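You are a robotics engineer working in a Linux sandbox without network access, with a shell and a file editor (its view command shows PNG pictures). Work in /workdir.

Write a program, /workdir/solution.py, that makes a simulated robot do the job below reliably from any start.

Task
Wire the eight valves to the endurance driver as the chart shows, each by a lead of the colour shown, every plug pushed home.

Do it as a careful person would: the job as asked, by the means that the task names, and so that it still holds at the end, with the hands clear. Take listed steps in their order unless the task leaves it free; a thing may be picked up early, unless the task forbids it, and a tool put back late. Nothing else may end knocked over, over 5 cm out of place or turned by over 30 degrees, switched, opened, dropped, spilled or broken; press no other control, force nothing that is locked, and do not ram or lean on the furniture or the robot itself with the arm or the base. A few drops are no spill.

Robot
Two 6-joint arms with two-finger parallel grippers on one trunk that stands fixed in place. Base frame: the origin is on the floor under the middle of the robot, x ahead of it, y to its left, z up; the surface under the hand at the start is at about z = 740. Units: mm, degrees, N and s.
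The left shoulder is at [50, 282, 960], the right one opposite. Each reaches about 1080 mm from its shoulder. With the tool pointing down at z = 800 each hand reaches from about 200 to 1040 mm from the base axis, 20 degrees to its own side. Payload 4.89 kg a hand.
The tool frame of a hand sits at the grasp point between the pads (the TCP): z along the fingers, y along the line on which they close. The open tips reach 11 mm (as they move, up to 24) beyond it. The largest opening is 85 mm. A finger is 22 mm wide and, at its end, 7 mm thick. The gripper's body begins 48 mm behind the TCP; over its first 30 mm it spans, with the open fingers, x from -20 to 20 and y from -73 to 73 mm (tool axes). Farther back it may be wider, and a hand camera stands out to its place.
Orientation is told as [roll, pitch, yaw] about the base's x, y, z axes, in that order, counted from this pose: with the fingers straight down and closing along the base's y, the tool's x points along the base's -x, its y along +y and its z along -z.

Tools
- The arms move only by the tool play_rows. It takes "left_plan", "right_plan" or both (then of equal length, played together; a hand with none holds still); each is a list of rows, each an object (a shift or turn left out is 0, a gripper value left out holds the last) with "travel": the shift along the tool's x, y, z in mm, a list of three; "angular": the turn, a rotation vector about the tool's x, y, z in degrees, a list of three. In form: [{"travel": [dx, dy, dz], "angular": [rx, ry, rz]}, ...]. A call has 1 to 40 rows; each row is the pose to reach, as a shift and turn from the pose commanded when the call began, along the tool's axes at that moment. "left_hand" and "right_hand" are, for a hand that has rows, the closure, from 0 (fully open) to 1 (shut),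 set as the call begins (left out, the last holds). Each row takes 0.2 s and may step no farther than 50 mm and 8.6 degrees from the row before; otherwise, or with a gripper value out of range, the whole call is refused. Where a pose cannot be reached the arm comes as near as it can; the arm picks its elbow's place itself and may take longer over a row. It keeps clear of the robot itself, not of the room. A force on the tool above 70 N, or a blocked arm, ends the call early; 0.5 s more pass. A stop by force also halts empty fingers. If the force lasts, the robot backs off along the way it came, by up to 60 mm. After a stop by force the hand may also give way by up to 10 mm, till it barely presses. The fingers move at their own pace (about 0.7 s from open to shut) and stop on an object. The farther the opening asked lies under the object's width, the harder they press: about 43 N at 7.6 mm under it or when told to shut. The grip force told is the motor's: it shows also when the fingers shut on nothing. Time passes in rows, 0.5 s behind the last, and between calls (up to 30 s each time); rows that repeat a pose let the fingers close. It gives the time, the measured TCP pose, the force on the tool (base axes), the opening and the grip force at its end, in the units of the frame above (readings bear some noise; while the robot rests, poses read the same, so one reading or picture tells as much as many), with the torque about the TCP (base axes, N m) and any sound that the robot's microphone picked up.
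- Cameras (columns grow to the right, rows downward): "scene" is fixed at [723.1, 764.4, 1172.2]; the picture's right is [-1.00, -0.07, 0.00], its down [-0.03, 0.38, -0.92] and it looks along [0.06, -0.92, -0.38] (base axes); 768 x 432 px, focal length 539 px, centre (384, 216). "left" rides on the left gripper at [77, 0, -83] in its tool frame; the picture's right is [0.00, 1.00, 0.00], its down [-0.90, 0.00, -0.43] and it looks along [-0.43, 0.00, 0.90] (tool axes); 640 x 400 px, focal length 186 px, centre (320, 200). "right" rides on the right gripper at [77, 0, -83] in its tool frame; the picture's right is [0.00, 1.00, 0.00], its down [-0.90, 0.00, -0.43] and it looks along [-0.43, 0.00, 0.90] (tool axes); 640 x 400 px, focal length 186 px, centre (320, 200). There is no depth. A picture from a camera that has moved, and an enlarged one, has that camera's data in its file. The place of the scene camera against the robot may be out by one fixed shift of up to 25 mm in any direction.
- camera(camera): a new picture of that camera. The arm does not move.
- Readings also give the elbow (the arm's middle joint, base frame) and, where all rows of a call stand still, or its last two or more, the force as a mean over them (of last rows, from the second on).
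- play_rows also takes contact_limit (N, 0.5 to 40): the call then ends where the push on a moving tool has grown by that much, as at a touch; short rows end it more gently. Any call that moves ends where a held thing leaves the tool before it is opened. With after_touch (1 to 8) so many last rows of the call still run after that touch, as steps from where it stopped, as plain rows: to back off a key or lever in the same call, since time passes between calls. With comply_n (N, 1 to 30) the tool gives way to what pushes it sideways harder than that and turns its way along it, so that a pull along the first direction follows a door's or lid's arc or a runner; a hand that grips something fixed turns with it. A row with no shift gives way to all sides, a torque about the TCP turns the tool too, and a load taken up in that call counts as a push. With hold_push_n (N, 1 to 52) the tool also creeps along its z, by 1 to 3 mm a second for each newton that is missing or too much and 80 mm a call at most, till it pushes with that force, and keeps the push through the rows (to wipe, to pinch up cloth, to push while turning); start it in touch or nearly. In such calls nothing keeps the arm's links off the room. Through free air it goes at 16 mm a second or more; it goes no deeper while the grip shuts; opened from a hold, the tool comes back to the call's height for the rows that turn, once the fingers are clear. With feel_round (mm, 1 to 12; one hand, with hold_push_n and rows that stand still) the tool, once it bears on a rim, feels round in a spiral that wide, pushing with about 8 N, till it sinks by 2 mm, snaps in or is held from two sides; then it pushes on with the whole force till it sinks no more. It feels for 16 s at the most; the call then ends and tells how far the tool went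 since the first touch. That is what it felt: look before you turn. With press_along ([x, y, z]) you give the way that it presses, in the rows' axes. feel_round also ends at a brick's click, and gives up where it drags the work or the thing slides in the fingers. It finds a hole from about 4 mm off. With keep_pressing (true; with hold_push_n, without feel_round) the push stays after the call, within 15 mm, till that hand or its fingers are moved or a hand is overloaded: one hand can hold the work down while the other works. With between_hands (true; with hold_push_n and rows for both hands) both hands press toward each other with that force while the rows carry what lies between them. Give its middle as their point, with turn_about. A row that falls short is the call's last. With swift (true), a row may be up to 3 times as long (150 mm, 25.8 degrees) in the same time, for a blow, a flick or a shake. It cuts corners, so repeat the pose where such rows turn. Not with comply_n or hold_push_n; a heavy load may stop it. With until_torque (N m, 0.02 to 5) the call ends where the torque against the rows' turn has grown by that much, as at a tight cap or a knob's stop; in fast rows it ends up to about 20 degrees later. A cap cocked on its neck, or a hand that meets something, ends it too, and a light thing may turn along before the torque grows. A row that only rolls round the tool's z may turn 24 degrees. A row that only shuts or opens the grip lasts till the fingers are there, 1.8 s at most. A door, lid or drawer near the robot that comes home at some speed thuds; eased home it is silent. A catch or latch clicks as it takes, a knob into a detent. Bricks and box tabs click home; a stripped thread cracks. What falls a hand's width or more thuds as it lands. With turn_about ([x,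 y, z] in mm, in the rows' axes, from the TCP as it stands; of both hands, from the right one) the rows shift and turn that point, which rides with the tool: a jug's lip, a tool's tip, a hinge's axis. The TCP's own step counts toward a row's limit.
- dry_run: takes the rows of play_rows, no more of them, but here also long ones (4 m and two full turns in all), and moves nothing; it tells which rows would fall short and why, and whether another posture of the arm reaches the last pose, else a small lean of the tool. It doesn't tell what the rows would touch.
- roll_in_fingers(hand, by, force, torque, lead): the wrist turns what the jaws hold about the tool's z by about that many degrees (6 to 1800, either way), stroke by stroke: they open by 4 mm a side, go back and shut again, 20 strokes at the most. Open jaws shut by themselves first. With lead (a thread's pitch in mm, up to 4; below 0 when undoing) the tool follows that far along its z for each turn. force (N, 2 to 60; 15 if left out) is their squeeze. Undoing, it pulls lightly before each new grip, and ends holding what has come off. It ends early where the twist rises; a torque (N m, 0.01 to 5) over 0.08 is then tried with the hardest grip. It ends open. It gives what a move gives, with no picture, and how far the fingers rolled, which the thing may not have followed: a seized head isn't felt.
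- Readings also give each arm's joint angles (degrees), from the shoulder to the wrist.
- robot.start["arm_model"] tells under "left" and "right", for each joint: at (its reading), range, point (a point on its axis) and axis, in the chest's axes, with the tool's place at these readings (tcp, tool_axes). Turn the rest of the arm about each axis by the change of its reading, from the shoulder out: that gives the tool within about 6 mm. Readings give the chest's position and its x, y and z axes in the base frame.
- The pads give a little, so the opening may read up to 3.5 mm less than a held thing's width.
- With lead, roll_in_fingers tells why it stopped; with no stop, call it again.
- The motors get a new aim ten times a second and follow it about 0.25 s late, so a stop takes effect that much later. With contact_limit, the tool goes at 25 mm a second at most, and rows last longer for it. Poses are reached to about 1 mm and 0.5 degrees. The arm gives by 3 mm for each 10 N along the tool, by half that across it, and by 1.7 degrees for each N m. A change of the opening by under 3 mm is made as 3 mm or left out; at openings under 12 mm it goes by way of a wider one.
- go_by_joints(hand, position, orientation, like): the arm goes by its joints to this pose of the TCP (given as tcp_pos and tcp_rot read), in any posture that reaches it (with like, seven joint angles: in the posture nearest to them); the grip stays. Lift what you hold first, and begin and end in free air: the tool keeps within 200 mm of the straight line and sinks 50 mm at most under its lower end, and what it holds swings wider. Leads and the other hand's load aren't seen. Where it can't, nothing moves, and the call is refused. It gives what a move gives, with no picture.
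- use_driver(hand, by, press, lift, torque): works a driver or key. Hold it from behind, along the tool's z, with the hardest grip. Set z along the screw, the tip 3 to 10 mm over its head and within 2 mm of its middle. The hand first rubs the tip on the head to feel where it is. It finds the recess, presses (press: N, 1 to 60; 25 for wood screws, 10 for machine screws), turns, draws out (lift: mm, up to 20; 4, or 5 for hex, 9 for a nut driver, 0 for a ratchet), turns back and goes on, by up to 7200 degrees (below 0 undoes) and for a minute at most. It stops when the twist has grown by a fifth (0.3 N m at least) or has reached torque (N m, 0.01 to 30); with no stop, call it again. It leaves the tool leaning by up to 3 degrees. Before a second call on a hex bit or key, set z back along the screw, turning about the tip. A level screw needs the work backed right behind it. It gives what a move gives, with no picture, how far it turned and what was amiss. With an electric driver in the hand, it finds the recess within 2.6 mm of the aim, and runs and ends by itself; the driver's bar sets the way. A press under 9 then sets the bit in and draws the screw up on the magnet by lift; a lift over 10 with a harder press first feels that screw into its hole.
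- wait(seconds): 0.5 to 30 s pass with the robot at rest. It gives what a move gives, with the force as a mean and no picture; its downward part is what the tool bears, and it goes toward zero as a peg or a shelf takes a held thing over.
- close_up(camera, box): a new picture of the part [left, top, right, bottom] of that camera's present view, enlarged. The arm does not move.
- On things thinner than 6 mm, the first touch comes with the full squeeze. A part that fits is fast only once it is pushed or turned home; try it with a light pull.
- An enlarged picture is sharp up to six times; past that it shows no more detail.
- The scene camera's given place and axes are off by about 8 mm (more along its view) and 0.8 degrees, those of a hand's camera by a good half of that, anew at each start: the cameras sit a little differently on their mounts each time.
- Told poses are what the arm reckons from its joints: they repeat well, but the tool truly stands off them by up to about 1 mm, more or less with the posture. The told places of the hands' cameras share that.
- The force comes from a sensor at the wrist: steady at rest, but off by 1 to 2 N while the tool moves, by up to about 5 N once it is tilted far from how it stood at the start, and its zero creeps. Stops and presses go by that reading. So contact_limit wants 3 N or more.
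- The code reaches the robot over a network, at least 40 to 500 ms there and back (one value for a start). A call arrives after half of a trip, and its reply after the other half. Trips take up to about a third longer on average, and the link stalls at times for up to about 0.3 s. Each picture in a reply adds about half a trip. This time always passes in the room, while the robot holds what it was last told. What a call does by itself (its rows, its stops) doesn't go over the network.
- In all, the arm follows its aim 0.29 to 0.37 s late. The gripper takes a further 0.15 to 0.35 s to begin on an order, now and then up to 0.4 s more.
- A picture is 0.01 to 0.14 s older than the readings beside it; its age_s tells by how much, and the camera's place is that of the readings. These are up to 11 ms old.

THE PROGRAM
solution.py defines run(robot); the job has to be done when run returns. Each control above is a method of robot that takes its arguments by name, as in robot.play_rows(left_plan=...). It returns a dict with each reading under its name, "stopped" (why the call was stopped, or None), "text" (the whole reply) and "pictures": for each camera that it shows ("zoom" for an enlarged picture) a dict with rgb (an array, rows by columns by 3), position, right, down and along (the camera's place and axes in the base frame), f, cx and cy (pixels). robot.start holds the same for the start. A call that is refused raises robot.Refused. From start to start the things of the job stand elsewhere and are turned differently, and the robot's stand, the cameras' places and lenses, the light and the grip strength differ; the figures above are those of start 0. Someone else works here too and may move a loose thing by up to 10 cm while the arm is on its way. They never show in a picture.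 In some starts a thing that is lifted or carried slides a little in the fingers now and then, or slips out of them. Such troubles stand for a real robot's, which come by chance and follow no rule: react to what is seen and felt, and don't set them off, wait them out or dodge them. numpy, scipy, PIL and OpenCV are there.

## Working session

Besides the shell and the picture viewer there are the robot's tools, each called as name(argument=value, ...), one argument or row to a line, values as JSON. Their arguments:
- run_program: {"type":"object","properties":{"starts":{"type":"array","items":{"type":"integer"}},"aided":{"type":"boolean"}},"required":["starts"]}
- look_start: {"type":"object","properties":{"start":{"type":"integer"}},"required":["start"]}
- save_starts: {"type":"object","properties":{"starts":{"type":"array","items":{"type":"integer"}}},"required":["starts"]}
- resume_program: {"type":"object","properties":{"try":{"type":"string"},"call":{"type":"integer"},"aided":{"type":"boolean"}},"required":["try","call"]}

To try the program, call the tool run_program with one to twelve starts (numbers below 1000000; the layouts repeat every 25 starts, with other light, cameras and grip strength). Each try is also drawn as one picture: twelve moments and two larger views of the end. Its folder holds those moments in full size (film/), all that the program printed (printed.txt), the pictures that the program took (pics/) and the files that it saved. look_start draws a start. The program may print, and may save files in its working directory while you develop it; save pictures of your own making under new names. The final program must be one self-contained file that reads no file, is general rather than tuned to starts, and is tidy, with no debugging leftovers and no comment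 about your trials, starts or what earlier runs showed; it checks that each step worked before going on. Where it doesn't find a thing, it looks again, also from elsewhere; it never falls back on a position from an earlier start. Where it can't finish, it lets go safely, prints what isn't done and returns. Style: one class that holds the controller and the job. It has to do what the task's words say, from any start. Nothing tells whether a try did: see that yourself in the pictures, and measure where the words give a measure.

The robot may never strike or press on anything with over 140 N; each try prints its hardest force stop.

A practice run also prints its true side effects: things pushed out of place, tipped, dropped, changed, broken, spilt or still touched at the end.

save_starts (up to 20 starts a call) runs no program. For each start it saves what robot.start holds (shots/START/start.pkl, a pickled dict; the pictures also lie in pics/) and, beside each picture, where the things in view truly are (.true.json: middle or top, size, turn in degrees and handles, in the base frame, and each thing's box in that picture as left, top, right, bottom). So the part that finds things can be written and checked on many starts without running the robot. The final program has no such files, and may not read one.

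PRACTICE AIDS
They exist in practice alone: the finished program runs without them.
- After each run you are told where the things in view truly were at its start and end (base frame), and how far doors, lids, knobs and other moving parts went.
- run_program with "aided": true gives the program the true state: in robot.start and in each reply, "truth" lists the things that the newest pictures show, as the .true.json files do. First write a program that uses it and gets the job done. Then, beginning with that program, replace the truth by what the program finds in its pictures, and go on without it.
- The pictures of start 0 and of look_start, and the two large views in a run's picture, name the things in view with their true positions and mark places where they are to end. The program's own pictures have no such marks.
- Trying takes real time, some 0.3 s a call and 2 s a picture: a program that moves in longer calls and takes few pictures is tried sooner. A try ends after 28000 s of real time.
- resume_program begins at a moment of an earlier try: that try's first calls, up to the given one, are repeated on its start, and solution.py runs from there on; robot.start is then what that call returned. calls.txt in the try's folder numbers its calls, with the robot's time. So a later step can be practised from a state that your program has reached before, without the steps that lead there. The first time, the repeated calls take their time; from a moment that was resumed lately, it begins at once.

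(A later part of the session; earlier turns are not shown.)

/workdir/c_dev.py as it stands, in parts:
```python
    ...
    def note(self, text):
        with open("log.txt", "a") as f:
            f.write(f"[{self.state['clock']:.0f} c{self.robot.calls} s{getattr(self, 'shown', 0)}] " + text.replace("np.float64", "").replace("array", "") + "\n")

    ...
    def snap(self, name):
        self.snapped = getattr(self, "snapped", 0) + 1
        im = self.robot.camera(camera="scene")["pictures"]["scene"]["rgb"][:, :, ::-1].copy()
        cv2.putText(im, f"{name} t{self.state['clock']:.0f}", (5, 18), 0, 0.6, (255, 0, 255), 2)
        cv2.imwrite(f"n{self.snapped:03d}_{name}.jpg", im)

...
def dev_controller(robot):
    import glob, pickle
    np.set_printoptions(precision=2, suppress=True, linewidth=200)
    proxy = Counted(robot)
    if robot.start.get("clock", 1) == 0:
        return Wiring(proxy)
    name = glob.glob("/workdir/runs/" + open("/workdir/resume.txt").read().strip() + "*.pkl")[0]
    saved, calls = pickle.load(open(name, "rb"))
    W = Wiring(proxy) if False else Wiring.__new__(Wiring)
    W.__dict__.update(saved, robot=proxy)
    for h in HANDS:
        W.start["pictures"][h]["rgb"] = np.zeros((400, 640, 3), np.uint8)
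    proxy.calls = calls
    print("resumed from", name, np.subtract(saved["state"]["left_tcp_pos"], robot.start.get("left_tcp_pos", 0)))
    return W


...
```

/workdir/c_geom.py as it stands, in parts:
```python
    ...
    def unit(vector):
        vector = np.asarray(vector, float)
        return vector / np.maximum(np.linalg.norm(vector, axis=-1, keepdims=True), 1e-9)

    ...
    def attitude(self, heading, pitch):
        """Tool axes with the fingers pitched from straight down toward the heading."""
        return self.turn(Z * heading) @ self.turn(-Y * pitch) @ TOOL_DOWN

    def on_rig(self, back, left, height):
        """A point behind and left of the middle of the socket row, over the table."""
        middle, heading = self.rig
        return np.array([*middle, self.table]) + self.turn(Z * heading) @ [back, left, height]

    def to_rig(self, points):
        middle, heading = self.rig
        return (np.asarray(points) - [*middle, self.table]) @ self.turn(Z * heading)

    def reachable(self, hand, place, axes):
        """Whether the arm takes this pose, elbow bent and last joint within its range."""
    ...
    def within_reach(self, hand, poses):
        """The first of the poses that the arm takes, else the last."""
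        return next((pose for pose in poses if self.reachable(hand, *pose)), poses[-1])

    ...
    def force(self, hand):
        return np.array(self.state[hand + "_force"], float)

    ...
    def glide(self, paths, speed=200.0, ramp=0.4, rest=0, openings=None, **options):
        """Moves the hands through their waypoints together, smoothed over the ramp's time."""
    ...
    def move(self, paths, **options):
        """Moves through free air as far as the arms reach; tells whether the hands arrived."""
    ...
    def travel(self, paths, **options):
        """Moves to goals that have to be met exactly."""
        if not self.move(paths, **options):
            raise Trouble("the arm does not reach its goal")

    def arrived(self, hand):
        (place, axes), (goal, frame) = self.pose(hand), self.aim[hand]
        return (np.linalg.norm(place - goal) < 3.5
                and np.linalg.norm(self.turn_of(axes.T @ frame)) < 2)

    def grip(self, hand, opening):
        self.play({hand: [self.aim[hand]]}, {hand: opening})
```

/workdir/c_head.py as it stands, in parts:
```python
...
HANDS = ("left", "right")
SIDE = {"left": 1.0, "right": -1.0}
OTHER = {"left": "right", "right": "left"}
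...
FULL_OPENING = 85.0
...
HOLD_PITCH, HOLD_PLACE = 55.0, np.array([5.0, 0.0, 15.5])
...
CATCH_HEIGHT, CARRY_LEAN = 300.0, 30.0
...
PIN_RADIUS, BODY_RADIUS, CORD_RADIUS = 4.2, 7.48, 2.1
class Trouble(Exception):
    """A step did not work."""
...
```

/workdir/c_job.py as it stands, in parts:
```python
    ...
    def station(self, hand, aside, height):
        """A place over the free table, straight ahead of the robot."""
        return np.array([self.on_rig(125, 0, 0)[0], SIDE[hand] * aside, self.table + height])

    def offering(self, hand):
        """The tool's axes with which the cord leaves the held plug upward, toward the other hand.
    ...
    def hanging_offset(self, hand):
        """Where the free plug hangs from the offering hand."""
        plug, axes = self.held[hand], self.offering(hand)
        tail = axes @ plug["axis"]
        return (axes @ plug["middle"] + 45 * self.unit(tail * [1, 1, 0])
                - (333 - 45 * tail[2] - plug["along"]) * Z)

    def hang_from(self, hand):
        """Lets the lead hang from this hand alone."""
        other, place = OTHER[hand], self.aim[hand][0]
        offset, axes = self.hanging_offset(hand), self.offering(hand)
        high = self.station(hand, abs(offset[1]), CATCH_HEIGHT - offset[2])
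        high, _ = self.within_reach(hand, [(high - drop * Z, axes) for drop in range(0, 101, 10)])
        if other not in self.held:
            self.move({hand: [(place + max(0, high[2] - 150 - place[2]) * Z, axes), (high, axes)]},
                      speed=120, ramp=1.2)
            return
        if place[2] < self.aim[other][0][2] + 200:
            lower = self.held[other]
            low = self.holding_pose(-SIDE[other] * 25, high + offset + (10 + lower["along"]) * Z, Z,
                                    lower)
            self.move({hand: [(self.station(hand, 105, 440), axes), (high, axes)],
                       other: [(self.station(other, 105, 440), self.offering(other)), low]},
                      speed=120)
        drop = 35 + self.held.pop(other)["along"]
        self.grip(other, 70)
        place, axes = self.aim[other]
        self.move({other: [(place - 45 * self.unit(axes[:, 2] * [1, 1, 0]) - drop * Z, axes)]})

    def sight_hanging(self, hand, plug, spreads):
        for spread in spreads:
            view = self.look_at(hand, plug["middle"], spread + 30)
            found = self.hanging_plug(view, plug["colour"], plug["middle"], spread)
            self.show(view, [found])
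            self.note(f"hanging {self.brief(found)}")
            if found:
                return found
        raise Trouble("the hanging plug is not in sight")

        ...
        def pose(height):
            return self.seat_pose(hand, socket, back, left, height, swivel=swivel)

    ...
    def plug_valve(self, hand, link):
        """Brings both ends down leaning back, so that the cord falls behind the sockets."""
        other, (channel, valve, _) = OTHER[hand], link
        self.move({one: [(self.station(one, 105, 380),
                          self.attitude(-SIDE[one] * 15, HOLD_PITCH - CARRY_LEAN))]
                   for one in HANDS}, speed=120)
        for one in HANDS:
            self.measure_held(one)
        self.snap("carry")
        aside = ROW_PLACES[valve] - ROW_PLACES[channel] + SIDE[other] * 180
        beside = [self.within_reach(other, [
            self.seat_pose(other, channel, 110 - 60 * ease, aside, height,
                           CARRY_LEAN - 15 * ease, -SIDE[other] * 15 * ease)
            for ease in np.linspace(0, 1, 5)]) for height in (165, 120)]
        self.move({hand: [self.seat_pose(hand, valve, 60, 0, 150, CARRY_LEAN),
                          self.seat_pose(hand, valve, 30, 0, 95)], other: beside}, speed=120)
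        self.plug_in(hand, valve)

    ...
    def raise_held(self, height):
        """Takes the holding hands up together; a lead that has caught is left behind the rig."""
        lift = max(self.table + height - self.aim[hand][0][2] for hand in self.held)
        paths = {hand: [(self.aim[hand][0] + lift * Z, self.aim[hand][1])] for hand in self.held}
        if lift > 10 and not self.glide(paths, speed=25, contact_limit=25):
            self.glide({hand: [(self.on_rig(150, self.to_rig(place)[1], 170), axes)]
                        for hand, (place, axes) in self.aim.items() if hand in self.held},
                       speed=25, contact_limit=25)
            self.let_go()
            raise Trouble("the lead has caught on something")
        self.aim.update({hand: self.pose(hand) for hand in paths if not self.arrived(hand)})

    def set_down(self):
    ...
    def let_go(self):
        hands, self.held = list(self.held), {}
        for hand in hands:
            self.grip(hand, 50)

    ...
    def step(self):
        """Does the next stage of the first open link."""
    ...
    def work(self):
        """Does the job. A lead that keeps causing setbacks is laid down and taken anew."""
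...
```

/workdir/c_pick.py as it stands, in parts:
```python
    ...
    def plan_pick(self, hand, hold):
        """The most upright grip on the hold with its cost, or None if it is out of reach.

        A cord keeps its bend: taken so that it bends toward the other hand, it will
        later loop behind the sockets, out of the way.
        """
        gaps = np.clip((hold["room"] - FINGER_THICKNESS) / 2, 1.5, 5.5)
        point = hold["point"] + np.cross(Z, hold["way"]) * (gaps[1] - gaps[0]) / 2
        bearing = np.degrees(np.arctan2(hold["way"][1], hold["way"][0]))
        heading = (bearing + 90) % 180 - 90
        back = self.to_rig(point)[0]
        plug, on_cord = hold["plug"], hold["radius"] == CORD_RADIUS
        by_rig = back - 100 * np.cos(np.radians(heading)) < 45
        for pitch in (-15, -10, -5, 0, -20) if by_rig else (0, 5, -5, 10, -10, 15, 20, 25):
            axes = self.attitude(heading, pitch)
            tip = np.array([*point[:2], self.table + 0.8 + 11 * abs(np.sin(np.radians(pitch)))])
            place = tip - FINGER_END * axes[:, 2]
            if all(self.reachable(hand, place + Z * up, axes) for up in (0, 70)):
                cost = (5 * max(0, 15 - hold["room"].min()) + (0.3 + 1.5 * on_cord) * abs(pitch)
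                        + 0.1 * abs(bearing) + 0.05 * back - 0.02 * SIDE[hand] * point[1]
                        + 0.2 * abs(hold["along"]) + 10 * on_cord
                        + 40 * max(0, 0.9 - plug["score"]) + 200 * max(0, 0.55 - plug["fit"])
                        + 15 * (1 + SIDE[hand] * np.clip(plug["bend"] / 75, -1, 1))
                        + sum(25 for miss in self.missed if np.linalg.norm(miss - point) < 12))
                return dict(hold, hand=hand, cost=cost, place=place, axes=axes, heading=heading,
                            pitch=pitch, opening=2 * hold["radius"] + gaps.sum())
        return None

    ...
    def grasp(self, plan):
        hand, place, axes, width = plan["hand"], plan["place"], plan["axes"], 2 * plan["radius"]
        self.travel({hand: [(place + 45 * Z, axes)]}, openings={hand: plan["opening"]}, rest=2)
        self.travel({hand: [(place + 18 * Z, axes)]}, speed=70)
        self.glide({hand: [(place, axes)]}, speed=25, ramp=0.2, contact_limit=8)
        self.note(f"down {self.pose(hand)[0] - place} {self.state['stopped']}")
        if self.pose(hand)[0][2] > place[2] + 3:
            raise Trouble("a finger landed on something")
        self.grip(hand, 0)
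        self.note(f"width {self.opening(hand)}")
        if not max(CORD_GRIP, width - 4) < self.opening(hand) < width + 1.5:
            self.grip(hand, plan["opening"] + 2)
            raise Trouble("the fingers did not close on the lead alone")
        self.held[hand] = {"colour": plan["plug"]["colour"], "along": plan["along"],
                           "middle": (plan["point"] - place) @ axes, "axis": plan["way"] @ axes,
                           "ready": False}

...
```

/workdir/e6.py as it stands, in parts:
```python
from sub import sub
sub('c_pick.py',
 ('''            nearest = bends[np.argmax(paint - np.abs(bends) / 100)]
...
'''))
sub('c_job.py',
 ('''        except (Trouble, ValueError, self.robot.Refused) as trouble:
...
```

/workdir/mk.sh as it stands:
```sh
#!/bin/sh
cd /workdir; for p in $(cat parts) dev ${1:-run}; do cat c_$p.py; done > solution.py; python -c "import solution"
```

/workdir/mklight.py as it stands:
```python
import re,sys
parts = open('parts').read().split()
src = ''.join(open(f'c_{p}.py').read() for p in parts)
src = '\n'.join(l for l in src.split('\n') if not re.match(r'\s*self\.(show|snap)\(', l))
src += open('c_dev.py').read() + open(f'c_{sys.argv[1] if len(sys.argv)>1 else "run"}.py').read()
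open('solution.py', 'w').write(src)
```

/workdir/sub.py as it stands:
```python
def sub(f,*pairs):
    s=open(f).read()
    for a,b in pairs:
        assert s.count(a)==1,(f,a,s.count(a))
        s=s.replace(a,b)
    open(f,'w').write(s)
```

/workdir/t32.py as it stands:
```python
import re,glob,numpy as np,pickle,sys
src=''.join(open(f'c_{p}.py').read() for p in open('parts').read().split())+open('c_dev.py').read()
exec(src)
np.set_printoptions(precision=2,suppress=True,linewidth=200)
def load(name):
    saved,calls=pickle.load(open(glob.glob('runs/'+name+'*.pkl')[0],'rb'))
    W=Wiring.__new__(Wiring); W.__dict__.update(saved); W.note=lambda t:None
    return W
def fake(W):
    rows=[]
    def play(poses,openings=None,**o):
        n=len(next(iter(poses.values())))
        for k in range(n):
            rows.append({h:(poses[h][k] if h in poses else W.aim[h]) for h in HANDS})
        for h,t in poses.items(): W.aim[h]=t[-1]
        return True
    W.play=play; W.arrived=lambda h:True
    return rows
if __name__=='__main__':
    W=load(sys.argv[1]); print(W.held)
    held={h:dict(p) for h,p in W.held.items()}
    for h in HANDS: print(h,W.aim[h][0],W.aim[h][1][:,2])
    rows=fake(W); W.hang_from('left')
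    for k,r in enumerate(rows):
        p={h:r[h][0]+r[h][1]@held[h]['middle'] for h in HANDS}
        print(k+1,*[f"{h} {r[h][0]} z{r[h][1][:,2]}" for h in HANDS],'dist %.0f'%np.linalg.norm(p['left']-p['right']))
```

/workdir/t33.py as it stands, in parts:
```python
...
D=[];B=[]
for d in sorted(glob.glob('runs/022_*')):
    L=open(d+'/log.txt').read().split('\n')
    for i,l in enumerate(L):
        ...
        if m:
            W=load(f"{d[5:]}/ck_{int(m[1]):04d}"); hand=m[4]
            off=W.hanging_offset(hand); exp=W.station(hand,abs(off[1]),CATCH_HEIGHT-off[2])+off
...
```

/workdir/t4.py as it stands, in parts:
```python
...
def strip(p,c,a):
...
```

```bash
cd /workdir && mkdir -p old4 && cp c_*.py old4/ && python - <<'E'
from sub import sub
sub('c_geom.py',
('''    def arrived(self, hand):''','''    def feel(self, paths):
        """Moves slowly until something holds a hand back; tells whether nothing did."""
        free = self.glide(paths, speed=50, contact_limit=25)
        self.aim.update({hand: self.pose(hand) for hand in paths if not self.arrived(hand)})
        return free

    def arrived(self, hand):'''))
s=open('c_job.py').read()
a=s.index('    def hang_from'); b=s.index('    def sight_hanging')
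s=s[:a]+'''    def wheel(self, goals):
        """Takes both holding hands round each other to their goals, unless the cord pulls.

        The cord stays nearly straight on the way, so that it does not hook on a gripper.
        """
        radius = max(105, 126 - sum(plug["along"] for plug in self.held.values()) / 2)
        first, last = (np.arctan2(*(poses["left"][0] - poses["right"][0])[[2, 1]])
                       for poses in (self.aim, goals))
        slopes = np.linspace(first, last, round(abs(last - first) * 4 / np.pi), endpoint=False)[1:]
        return self.feel({hand: [(self.station(hand, aside, 445 + SIDE[hand] * rise),
                                  self.offering(hand))
                                 for aside, rise in zip(radius * np.cos(slopes),
                                                        radius * np.sin(slopes))] + [goals[hand]]
                          for hand in HANDS})

    def release(self, hand):
        """Lets the held plug drop on its cord and backs off level, not to drag it along."""
        del self.held[hand]
        self.grip(hand, FULL_OPENING)
        place, axes = self.aim[hand]
        self.move({hand: [(place - 60 * self.unit(axes[:, 2] * [1, 1, 0]), axes)]})

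    def hang_from(self, hand):
        """Lets the lead hang from this hand alone."""
        other, offset, axes = OTHER[hand], self.hanging_offset(hand), self.offering(hand)
        high = self.station(hand, abs(offset[1]), CATCH_HEIGHT - offset[2])
        high, _ = self.within_reach(hand, [(high - drop * Z, axes) for drop in range(0, 101, 10)])
        if other in self.held:
            if self.aim[hand][0][2] < self.aim[other][0][2] + 200:
                plug, frame = self.held[other], self.offering(other)
                slack = 55 + plug["along"] - 45 * (frame @ plug["axis"])[2]
                self.wheel({hand: (high, axes),
                            other: (high + offset + slack * Z - frame @ plug["middle"], frame)})
            self.release(other)
        place = self.aim[hand][0]
        self.move({hand: [(place + max(0, high[2] - 150 - place[2]) * Z, axes), (high, axes)]},
                  speed=120, ramp=1.2)

'''+s[b:]
open('c_job.py','w').write(s)
sub('c_job.py',
('''        self.move({one: [(self.station(one, 105, 380),
                          self.attitude(-SIDE[one] * 15, HOLD_PITCH - CARRY_LEAN))]
                   for one in HANDS}, speed=120)
''','''        if not self.wheel({one: (self.station(one, 105, 380),
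                                 self.attitude(-SIDE[one] * 15, HOLD_PITCH - CARRY_LEAN))
                           for one in HANDS}):
            self.held[min(HANDS, key=lambda one: self.aim[one][0][2])]["ready"] = False
            raise Trouble("the cord has hooked on a gripper")
'''),
('''        if lift > 10 and not self.glide(paths, speed=25, contact_limit=25):
            self.glide({hand: [(self.on_rig(150, self.to_rig(place)[1], 170), axes)]
                        for hand, (place, axes) in self.aim.items() if hand in self.held},
                       speed=25, contact_limit=25)
            self.let_go()
            raise Trouble("the lead has caught on something")
        self.aim.update({hand: self.pose(hand) for hand in paths if not self.arrived(hand)})
''','''        if lift > 10 and not self.feel(paths):
            self.feel({hand: [(self.on_rig(150, self.to_rig(place)[1], 170), axes)]
                       for hand, (place, axes) in self.aim.items() if hand in self.held})
            self.let_go()
            raise Trouble("the lead has caught on something")
'''))
sub('c_geom.py',
('''        free = self.glide(paths, speed=50, contact_limit=25)
''','''        free = self.glide(paths, speed=50, contact_limit=25)
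        self.note(f"feel {free} {[self.arrived(hand) for hand in paths]} {[self.force(hand) for hand in paths]}" + ("" if free else " GUARD"))
'''))
sub('c_pick.py',
('''        back = self.to_rig(point)[0]
        plug, on_cord = hold["plug"], hold["radius"] == CORD_RADIUS
        by_rig = back - 100 * np.cos(np.radians(heading)) < 45
        for pitch in (-15, -10, -5, 0, -20) if by_rig else (0, 5, -5, 10, -10, 15, 20, 25):
''','''        back = self.to_rig(point)[0]
        if back < 50 + 40 * abs(np.sin(np.radians(heading))):
            return None
        plug, on_cord = hold["plug"], hold["radius"] == CORD_RADIUS
        camera_room = back - 100 * np.cos(np.radians(heading)) - 45
        pitches = [pitch for pitch in (0, 5, -5, 10, -10, 15, 20, 25) if pitch <= camera_room]
        for pitch in pitches if camera_room >= 0 else (-15, -10, -5, 0, -20):
'''),
('''        self.travel({hand: [(place + 18 * Z, axes)]}, speed=70)
''',''),
('''"""The most upright grip on the hold with its cost, or None if it is out of reach.
''','''"""The most upright grip on the hold with its cost; None out of reach or by the rig.
'''))
E
cat > t34.py <<'E'
exec(open('t32.py').read().split("if __name__")[0])
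out=[]
for d in sorted(glob.glob('runs/022_*')):
    L=open(d+'/log.txt').read().split('\n')
    for i,l in enumerate(L):
        m=re.match(r"\[\d+ c(\d+) s0\] STEP .* held \['(\w+)', '(\w+)'\] ready \[(.*?)\]",l)
        if not m: continue
        W=load(f"{d[5:]}/ck_{int(m[1]):04d}")
        held={h:dict(p) for h,p in W.held.items()}
        if W.plugged & set(W.links[0][:2]): continue
        rows=fake(W)
        class Stop(Exception): pass
        def stop(*a): raise Stop
        W.catch=stop; W.measure_held=stop; W.force=lambda h:0
        n=[0]; rel=W.release
        def release(h): n[0]=len(rows); rel(h)
        W.release=release
        try: W.step()
        except Stop: pass
        k=n[0] or len(rows)
        ds=[np.linalg.norm(np.subtract(*[r[h][0]+r[h][1]@held[h]['middle'] for h in HANDS])) for r in rows[:k]] or [0]
        reach=all(W.reachable(h,*r[h]) for r in rows for h in HANDS)
        out.append((d[5:],m[1],m[4],k,round(min(ds)),round(max(ds)),round(ds[0]),round(ds[-1]),[p['along'] for p in held.values()],reach))
for o in out:
    if not o[-1] or o[4]<205 or o[5]>o[6]+15 or any(abs(a)>10 for a in o[8]): print(o)
print(len(out),np.median([o[3:8] for o in out],0))
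E
python t34.py
```

```text
('022_start2002', '510', "'left'", 40, 194, 290, 290, 240, [38.4, 0], True)
('022_start2007', '557', "'left'", 11, 235, 270, 235, 270, [0, 0], True)
('022_start2007', '778', "'right'", 38, 192, 236, 236, 205, [74.4, 0], True)
('022_start2010', '516', "'right'", 44, 209, 282, 227, 282, [0, 0], True)
('022_start2010', '668', "'right'", 36, 215, 281, 227, 281, [0, 0], True)
('022_start2016', '505', "'left'", 26, 208, 282, 209, 282, [0, 0], True)
('022_start2016', '597', "'right'", 39, 194, 287, 287, 240, [38.4, 0], True)
('022_start2016', '708', "'left'", 39, 195, 274, 274, 240, [38.4, 0], True)
('022_start2016', '713', "'left'", 15, 106, 240, 106, 240, [38.4, 0], True)
('022_start2016', '718', "'left'", 15, 109, 240, 109, 240, [38.4, 0], True)
('022_start2016', '723', "'left'", 15, 109, 240, 109, 240, [38.4, 0], True)
('022_start2023', '256', "'right'", 42, 209, 278, 210, 278, [0, 0], True)
('022_start2023', '654', "'left'", 40, 153, 305, 305, 153, [56.4, 0], True)
('022_start2023', '736', "'right'", 38, 199, 282, 217, 282, [0, 0], True)
('022_start218', '601', "'right'", 45, 209, 281, 227, 281, [0, 0], True)
('022_start218', '749', "'left'", 40, 175, 243, 243, 178, [92.4, 0], True)
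149 [ 28. 210. 282. 282. 210.]
```

```bash
cd /workdir && cat > c_exp.py <<'E'


def run(robot):
    W = dev_controller(robot)
    count = len(W.wired)
    release = W.release

    def release2(hand):
        W.snap("before_release")
        release(hand)
        W.note(f"released F {[W.force(h) for h in HANDS]}")
        W.snap("released")

    def carry_on():
        while len(W.wired) == count:
            W.step()

    W.release, W.carry_on, W.show = release2, carry_on, lambda *a: None
    W.work()
E
python - <<'E'
from sub import sub
sub('c_dev.py',
('''    name = glob.glob("/workdir/runs/" + open("/workdir/resume.txt").read().strip() + "*.pkl")[0]
    saved, calls = pickle.load(open(name, "rb"))
''','''    names = [glob.glob("/workdir/runs/" + line + "*.pkl")[0] for line in open("/workdir/resume.txt").read().split()]
    name = min(names, key=lambda n: abs(float(n.split("_t")[-1][:-4]) - robot.start["clock"]))
    saved, calls = pickle.load(open(name, "rb"))
'''))
E
./mk.sh exp; printf '022_start2016/ck_0708\n022_start2007/ck_0552\n022_start2002/ck_0902\n022_start218/ck_0601\n022_start218/ck_0749\n022_start2023/ck_0529\n022_start2023/ck_0654\n022_start218/ck_0892\n' > resume.txt; for l in $(cat resume.txt); do ls runs/$l*; done
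```

```text
runs/022_start2016/ck_0708_t1210.1.pkl
runs/022_start2007/ck_0552_t933.9.pkl
runs/022_start2002/ck_0902_t1523.2.pkl
runs/022_start218/ck_0601_t1037.4.pkl
runs/022_start218/ck_0749_t1277.6.pkl
runs/022_start2023/ck_0529_t838.5.pkl
runs/022_start2023/ck_0654_t1057.8.pkl
runs/022_start218/ck_0892_t1503.0.pkl
```

resume_program(
  try="022_start2016",
  call=708,
  aided=true,
)

```text
start 2016: the program ran to its end; ended at 1298 s after 44 calls; force stops 0; side effects: none; picture: runs/024_start2016/film.png
truly, at the start (base frame, mm): yellow test lead middle [984.0, 421.0, 743.0]; yellow plug middle [881.0, 456.0, 747.0], turned -96.0 degrees; yellow plug middle [876.0, 408.0, 747.0], turned -96.0 degrees; blue test lead middle [996.0, 279.0, 744.0]; blue plug middle [903.0, 291.0, 747.0], turned -105.0 degrees; blue plug middle [891.0, 245.0, 747.0], turned -105.0 degrees; blue test lead middle [897.0, 132.0, 743.0]; blue plug middle [797.0, 172.0, 747.0], turned -98.0 degrees; blue plug middle [790.0, 124.0, 747.0], turned -98.0 degrees; yellow test lead middle [926.0, 254.0, 743.0]; yellow plug middle [823.0, 290.0, 747.0], turned -93.0 degrees; yellow plug middle [820.0, 242.0, 747.0], turned -93.0 degrees; blue test lead middle [937.0, -57.0, 743.0]; blue plug middle [854.0, -7.0, 747.0], turned -124.0 degrees; blue plug middle [827.0, -47.0, 747.0], turned -124.0 degrees; yellow test lead middle [925.0, 52.0, 743.0]
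truly, at the end (base frame, mm): yellow test lead middle [728.0, 238.0, 871.0]; yellow plug middle [710.0, 127.0, 807.0], turned -165.0 degrees; yellow plug middle [710.0, 342.0, 821.0], turned -141.0 degrees; blue test lead middle [743.0, -11.0, 835.0]; blue plug middle [710.0, 94.0, 807.0], turned 165.0 degrees; blue plug middle [710.0, -122.0, 821.0], turned 1.0 degrees; blue test lead middle [754.0, 222.0, 824.0]; blue plug middle [710.0, 296.0, 821.0], turned 168.0 degrees; blue plug middle [710.0, 157.0, 807.0], turned -26.0 degrees; yellow test lead middle [746.0, -15.0, 822.0]; yellow plug middle [710.0, 61.0, 807.0], turned 143.0 degrees; yellow plug middle [710.0, -76.0, 821.0], turned -5.0 degrees; blue test lead middle [744.0, -82.0, 833.0]; blue plug middle [710.0, -2.0, 807.0], turned 94.0 degrees; blue plug middle [710.0, -168.0, 821.0], turned -2.0 degrees; yellow test lead middle [758.0, 307.0, 838.0]
resumed from /workdir/runs/022_start2016/ck_0708_t1210.1.pkl [0. 0. 0.]
All eight valves are wired.
```

resume_program(
  try="022_start2007",
  call=552,
  aided=true,
)

```text
start 2007: the program ran to its end; ended at 1019 s after 44 calls; force stops 0; side effects: none; picture: runs/025_start2007/film.png
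truly, at the start (base frame, mm): yellow test lead middle [995.0, 356.0, 744.0]; yellow plug middle [900.0, 410.0, 747.0], turned -111.0 degrees; yellow plug middle [891.0, 371.0, 747.0], turned -110.0 degrees; blue test lead middle [965.0, 336.0, 745.0]; blue plug middle [866.0, 336.0, 748.0], turned 82.0 degrees; blue plug middle [865.0, 298.0, 747.0], turned 114.0 degrees; blue test lead middle [942.0, 107.0, 743.0]; blue plug middle [836.0, 129.0, 747.0], turned -89.0 degrees; blue plug middle [837.0, 81.0, 747.0], turned -89.0 degrees; yellow test lead middle [911.0, 176.0, 743.0]; yellow plug middle [815.0, 225.0, 747.0], turned -104.0 degrees; yellow plug middle [803.0, 178.0, 747.0], turned -104.0 degrees; blue test lead middle [947.0, -88.0, 759.0]; blue plug middle [840.0, -77.0, 747.0], turned 62.0 degrees; blue plug middle [851.0, -115.0, 747.0], turned 139.0 degrees; yellow test lead middle [946.0, -34.0, 743.0]
truly, at the end (base frame, mm): yellow test lead middle [737.0, -63.0, 815.0]; yellow plug middle [710.0, 12.0, 807.0], turned 118.0 degrees; yellow plug middle [710.0, -126.0, 821.0], turned 1.0 degrees; blue test lead middle [948.0, 385.0, 744.0]; blue plug middle [860.0, 332.0, 749.0], turned 109.0 degrees; blue plug middle [878.0, 314.0, 747.0], turned 145.0 degrees; blue test lead middle [745.0, -141.0, 823.0]; blue plug middle [710.0, -52.0, 807.0], turned 137.0 degrees; blue plug middle [710.0, -218.0, 821.0], turned 4.0 degrees; yellow test lead middle [751.0, 255.0, 832.0]; yellow plug middle [710.0, 338.0, 821.0], turned 159.0 degrees; yellow plug middle [710.0, 172.0, 807.0], turned 19.0 degrees; blue test lead middle [733.0, -65.0, 833.0]; blue plug middle [710.0, 43.0, 807.0], turned 86.0 degrees; blue plug middle [710.0, -172.0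, 821.0], turned 88.0 degrees; yellow test lead middle [675.0, 170.0, 881.0]
resumed from /workdir/runs/022_start2007/ck_0552_t933.9.pkl [ 0.1  0.  -0.2]
All eight valves are wired.
```

resume_program(
  try="022_start2023",
  call=529,
  aided=true,
)

```text
start 2023: the program ran to its end; ended at 946 s after 61 calls; force stops 0; side effects: none; picture: runs/026_start2023/film.png
truly, at the start (base frame, mm): yellow test lead middle [1000.0, 354.0, 743.0]; yellow plug middle [892.0, 366.0, 747.0], turned -84.0 degrees; yellow plug middle [898.0, 318.0, 747.0], turned -84.0 degrees; blue test lead middle [960.0, 216.0, 743.0]; blue plug middle [862.0, 261.0, 747.0], turned -101.0 degrees; blue plug middle [852.0, 214.0, 747.0], turned -102.0 degrees; blue test lead middle [898.0, 53.0, 743.0]; blue plug middle [792.0, 72.0, 747.0], turned -87.0 degrees; blue plug middle [794.0, 24.0, 747.0], turned -87.0 degrees; yellow test lead middle [955.0, 144.0, 760.0]; yellow plug middle [905.0, 162.0, 747.0], turned -105.0 degrees; yellow plug middle [893.0, 115.0, 747.0], turned -105.0 degrees; blue test lead middle [996.0, -151.0, 743.0]; blue plug middle [912.0, -83.0, 747.0], turned -116.0 degrees; blue plug middle [891.0, -126.0, 747.0], turned -116.0 degrees; yellow test lead middle [895.0, -45.0, 743.0]
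truly, at the end (base frame, mm): yellow test lead middle [722.0, -62.0, 799.0]; yellow plug middle [780.0, -28.0, 747.0], turned -166.0 degrees; yellow plug middle [654.0, -63.0, 747.0], turned -165.0 degrees; blue test lead middle [743.0, 129.0, 815.0]; blue plug middle [710.0, 196.0, 821.0], turned 166.0 degrees; blue plug middle [710.0, 57.0, 807.0], turned 18.0 degrees; blue test lead middle [736.0, 209.0, 841.0]; blue plug middle [709.0, 90.0, 807.0], turned 42.0 degrees; blue plug middle [710.0, 334.0, 821.0], turned -61.0 degrees; yellow test lead middle [729.0, -76.0, 833.0]; yellow plug middle [710.0, -38.0, 807.0], turned 104.0 degrees; yellow plug middle [710.0, -176.0, 821.0], turned -13.0 degrees; blue test lead middle [749.0, -113.0, 851.0]; blue plug middle [710.0, -6.0, 807.0], turned 163.0 degrees; blue plug middle [710.0, -222.0, 821.0], turned 16.0 degrees; yellow test lead middle [754.0, 215.0, 827.0]
resumed from /workdir/runs/022_start2023/ck_0529_t838.5.pkl [ 0.  -0.2 -0.1]
All eight valves are wired.
```

```bash
cd /workdir; for d in runs/024_* runs/025_* runs/026_*; do echo == $d; cut -c1-200 $d/log.txt | grep -v push; done
```

```text
== runs/024_start2016
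[1210 c708 s0] STEP (5, 0, 'blue') held ['right', 'left'] ready ['left'] plugged [1, 2, 3, 4, 6, 7, 8, 9, 11, 12, 13, 14]
[1226 c709 s0] feel True [np.True_, np.True_] [([ 1.3,  1.9, -0.7]), ([-0.5, -0.6, -1.9])]
[1230 c712 s0] released F [([ 1.3,  1.2, -0.5]), ([-0.1,  0.2, -1.7])]
[1234 c716 s0] hanging blue [ 824.01   12.8  1061.57] [-0.21 -0.36  0.91] tip [ 830.55   23.9  1033.7 ] s0.90 f0.93
[1234 c717 s0] hanging blue [ 824.28   12.92 1061.55] [-0.22 -0.36  0.91] tip [ 830.88   23.97 1033.68] s0.90 f0.93
[1234 c718 s0] hanging blue [ 824.29   12.95 1061.57] [-0.21 -0.36  0.91] tip [ 830.72   23.94 1033.64] s0.90 f0.93
[1237 c720 s0] hanging blue [ 822.83   11.61 1061.5 ] [-0.21 -0.37  0.9 ] tip [ 829.38   22.95 1033.74] s1.00 f0.93
[1237 c721 s0] hanging blue [ 822.91   11.69 1061.52] [-0.21 -0.37  0.9 ] tip [ 829.42   23.02 1033.74] s1.00 f0.94
[1237 c722 s0] hanging blue [ 822.73   11.61 1061.44] [-0.21 -0.37  0.9 ] tip [ 829.31   22.96 1033.68] s1.00 f0.94
[1241 c724 s0] hanging blue [ 822.34   11.92 1061.7 ] [-0.21 -0.36  0.91] tip [ 828.9    23.07 1033.86] s1.00 f0.89
[1243 c726 s0] held right blue [ 5.49  0.3  14.72] [-0.82  0.   -0.57] tip [30.63  0.2  32.34] s1.00 f0.94 width 14.4
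[1243 c726 s0] STEP (5, 0, 'blue') held ['left', 'right'] ready ['left', 'right'] plugged [1, 2, 3, 4, 6, 7, 8, 9, 11, 12, 13, 14]
[1255 c727 s0] feel True [np.True_, np.True_] [([1. , 1.1, 0.1]), ([-0.2,  0.4, -0.8])]
[1255 c728 s0] held left blue [ 4.75  0.33 13.58] [-0.82 -0.   -0.58] tip [29.83  0.45 31.29] s0.92 f0.97 width 14.8
[1255 c729 s0] held right blue [ 5.49  0.28 14.72] [-0.82  0.   -0.58] tip [30.53  0.13 32.48] s0.91 f0.97 width 14.4
[1264 c734 s0] held left blue [ 5.1   0.29 13.07] [-0.82 -0.   -0.57] tip [30.26  0.41 30.66] s0.79 f0.99 width 14.0
[1279 c741 s0] STEP (5, 0, 'blue') held ['right'] ready ['right'] plugged [0, 1, 2, 3, 4, 6, 7, 8, 9, 11, 12, 13, 14]
[1283 c745 s0] held right blue [ 5.42  0.27 14.8 ] [-0.82  0.01 -0.58] tip [30.52  0.11 32.48] s0.00 f0.99 width 14.4
[1298 c752 s0] STEP (5, 0, 'blue') held [] ready [] plugged [0, 1, 2, 3, 4, 5, 6, 7, 8, 9, 11, 12, 13, 14]
== runs/025_start2007
[934 c552 s0] STEP (7, 2, 'yellow') held ['right', 'left'] ready ['left'] plugged [1, 3, 4, 6, 8, 9, 11, 12, 13, 14]
[950 c553 s0] feel True [np.True_, np.True_] [([-0.5,  0. , -0.1]), ([-0.3,  1.8,  2.1])]
[954 c556 s0] released F [([-0.5, -0.9,  0.1]), ([0. , 2.1, 2. ])]
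[958 c560 s0] hanging yellow [ 853.84   -2.37 1053.44] [ 0.47 -0.22  0.86] tip [ 839.49    4.34 1027.14] s1.00 f0.91
[958 c561 s0] hanging yellow [ 853.8    -2.33 1053.43] [ 0.47 -0.22  0.86] tip [ 839.47    4.38 1027.13] s1.00 f0.93
[958 c562 s0] hanging yellow [ 853.88   -2.39 1053.47] [ 0.46 -0.22  0.86] tip [ 839.63    4.4  1027.14] s1.00 f0.93
[961 c564 s0] hanging yellow [ 854.8    -1.84 1053.09] [ 0.47 -0.22  0.86] tip [ 840.45    4.83 1026.78] s0.96 f0.95
[961 c565 s0] hanging yellow [ 854.7    -1.84 1053.12] [ 0.47 -0.22  0.86] tip [ 840.34    4.82 1026.81] s0.95 f0.96
[961 c566 s0] hanging yellow [ 854.69   -1.86 1053.06] [ 0.47 -0.21  0.86] tip [ 840.22    4.73 1026.8 ] s0.95 f0.93
[964 c568 s0] hanging yellow [ 853.04   -3.14 1053.12] [ 0.47 -0.22  0.86] tip [ 838.69    3.59 1026.82] s1.00 f0.97
[966 c570 s0] held right yellow [ 7.51  0.32 13.98] [-0.81  0.01 -0.58] tip [32.51  0.08 31.79] s0.00 f0.96 width 14.4
[966 c570 s0] STEP (7, 2, 'yellow') held ['left', 'right'] ready ['left', 'right'] plugged [1, 3, 4, 6, 8, 9, 11, 12, 13, 14]
[978 c571 s0] feel True [np.True_, np.True_] [([0.2, 0. , 0.9]), ([-0.5,  1.1,  1.4])]
[978 c572 s0] held left yellow [ 4.34  1.18 18.18] [-0.83 -0.   -0.56] tip [29.76  1.21 35.39] s0.00 f0.97 width 14.4
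[978 c573 s0] held right yellow [ 7.56  0.33 13.84] [-0.81  0.   -0.59] tip [32.45  0.2  31.81] s0.98 f0.99 width 14.4
[986 c578 s0] held left yellow [ 4.33  1.22 18.2 ] [-0.83  0.   -0.56] tip [29.79  1.09 35.34] s0.00 f0.96 width 14.4
[1000 c585 s0] STEP (7, 2, 'yellow') held ['right'] ready ['right'] plugged [1, 2, 3, 4, 6, 8, 9, 11, 12, 13, 14]
[1004 c589 s0] held right yellow [ 7.51  0.31 13.9 ] [-0.81  0.   -0.59] tip [32.35  0.22 31.94] s0.96 f0.96 width 14.4
[1019 c596 s0] STEP (7, 2, 'yellow') held [] ready [] plugged [1, 2, 3, 4, 6, 7, 8, 9, 11, 12, 13, 14]
== runs/026_start2023
[838 c529 s0] STEP (5, 0, 'blue') held ['right', 'left'] ready ['left'] plugged [1, 3, 4, 6, 8, 9, 11, 12, 13, 14]
[858 c531 s0] feel True [np.True_, np.True_] [([ 0.5,  0.7, -2.4]), ([ 1.8, -1.1, -3.1])]
[861 c534 s0] released F [([ 0.6,  0.8, -1.7]), ([ 1.7, -0.4, -3.6])]
[865 c538 s0] hanging blue [ 817.69   16.07 1063.59] [-0.61 -0.34  0.72] tip [ 836.31   26.37 1041.46] s0.93 f0.85
[865 c539 s0] hanging None
[865 c540 s0] hanging blue [ 828.     15.01 1063.08] [-0.61 -0.32  0.72] tip [ 846.79   24.9  1040.91] s0.95 f0.75
[865 c541 s0] hanging None
[865 c542 s0] hanging blue [ 831.62   20.8  1062.27] [-0.62 -0.36  0.7 ] tip [ 850.58   31.7  1040.73] s0.99 f0.81
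[869 c544 s0] hanging blue [ 840.48   18.32 1061.45] [-0.64 -0.38  0.67] tip [ 860.23   29.94 1041.02] s1.00 f0.87
[869 c545 s0] hanging None
[869 c546 s0] hanging blue [ 845.59   17.8  1061.59] [-0.65 -0.38  0.66] tip [ 865.51   29.48 1041.36] s0.95 f0.85
[869 c547 s0] hanging None
[869 c548 s0] hanging blue [ 852.84   15.99 1061.52] [-0.66 -0.39  0.65] tip [ 872.99   27.88 1041.65] s0.94 f0.88
[877 c550 s0] hanging blue [ 862.44    6.7  1061.93] [-0.69 -0.38  0.62] tip [ 883.51   18.49 1042.96] s0.98 f0.87
[877 c551 s0] hanging blue [ 862.5     6.72 1061.95] [-0.69 -0.38  0.62] tip [ 883.55   18.45 1042.93] s0.98 f0.87
[877 c552 s0] hanging blue [ 862.51    6.72 1061.94] [-0.69 -0.38  0.62] tip [ 883.57   18.44 1042.93] s0.98 f0.86
[880 c554 s0] hanging blue [ 859.85    5.76 1062.28] [-0.72 -0.39  0.58] tip [ 881.82   17.74 1044.49] s0.93 f0.92
[883 c556 s0] held right blue [ 4.53 -0.27 13.54] [-0.65 -0.01 -0.76] tip [24.37  0.14 36.97] s0.92 f0.83 width 14.7
[883 c556 s0] STEP (5, 0, 'blue') held ['left', 'right'] ready ['left', 'right'] plugged [1, 3, 4, 6, 8, 9, 11, 12, 13, 14]
[894 c557 s0] feel True [np.True_, np.True_] [([-0.1,  0.8, -0.7]), ([ 0.9, -1. , -2. ])]
[894 c558 s0] held left blue [ 4.44  0.09 19.05] [-0.79  0.   -0.61] tip [28.69  0.03 37.88] s0.98 f1.00 width 14.7
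[894 c559 s0] held right blue [ 5.1  -0.29 12.84] [-0.66 -0.   -0.75] tip [25.5  -0.2  35.78] s0.92 f0.99 width 14.7
[903 c564 s0] held left blue [ 4.38  0.1  19.1 ] [-0.79  0.   -0.61] tip [28.64  0.03 37.91] s0.97 f0.97 width 14.7
[909 c568 s0] held left blue [ 4.5   0.11 19.  ] [-0.8  0.  -0.6] tip [29.03  0.03 37.47] s1.00 f0.97 width 14.7
[914 c572 s0] held left blue [ 4.4   0.12 19.11] [-0.79  0.   -0.61] tip [28.79  0.07 37.75] s1.00 f0.94 width 14.7
[928 c579 s0] STEP (5, 0, 'blue') held ['right'] ready ['right'] plugged [0, 1, 3, 4, 6, 8, 9, 11, 12, 13, 14]
[931 c583 s0] held right blue [ 4.   -0.24 14.71] [-0.68 -0.   -0.73] tip [24.99 -0.2  37.12] s0.83 f0.99 width 14.7
[946 c590 s0] STEP (5, 0, 'blue') held [] ready [] plugged [0, 1, 3, 4, 5, 6, 8, 9, 11, 12, 13, 14]
```

```bash
cd /workdir && python mklight.py && python -c "import solution"
```

```text
(no output)
```

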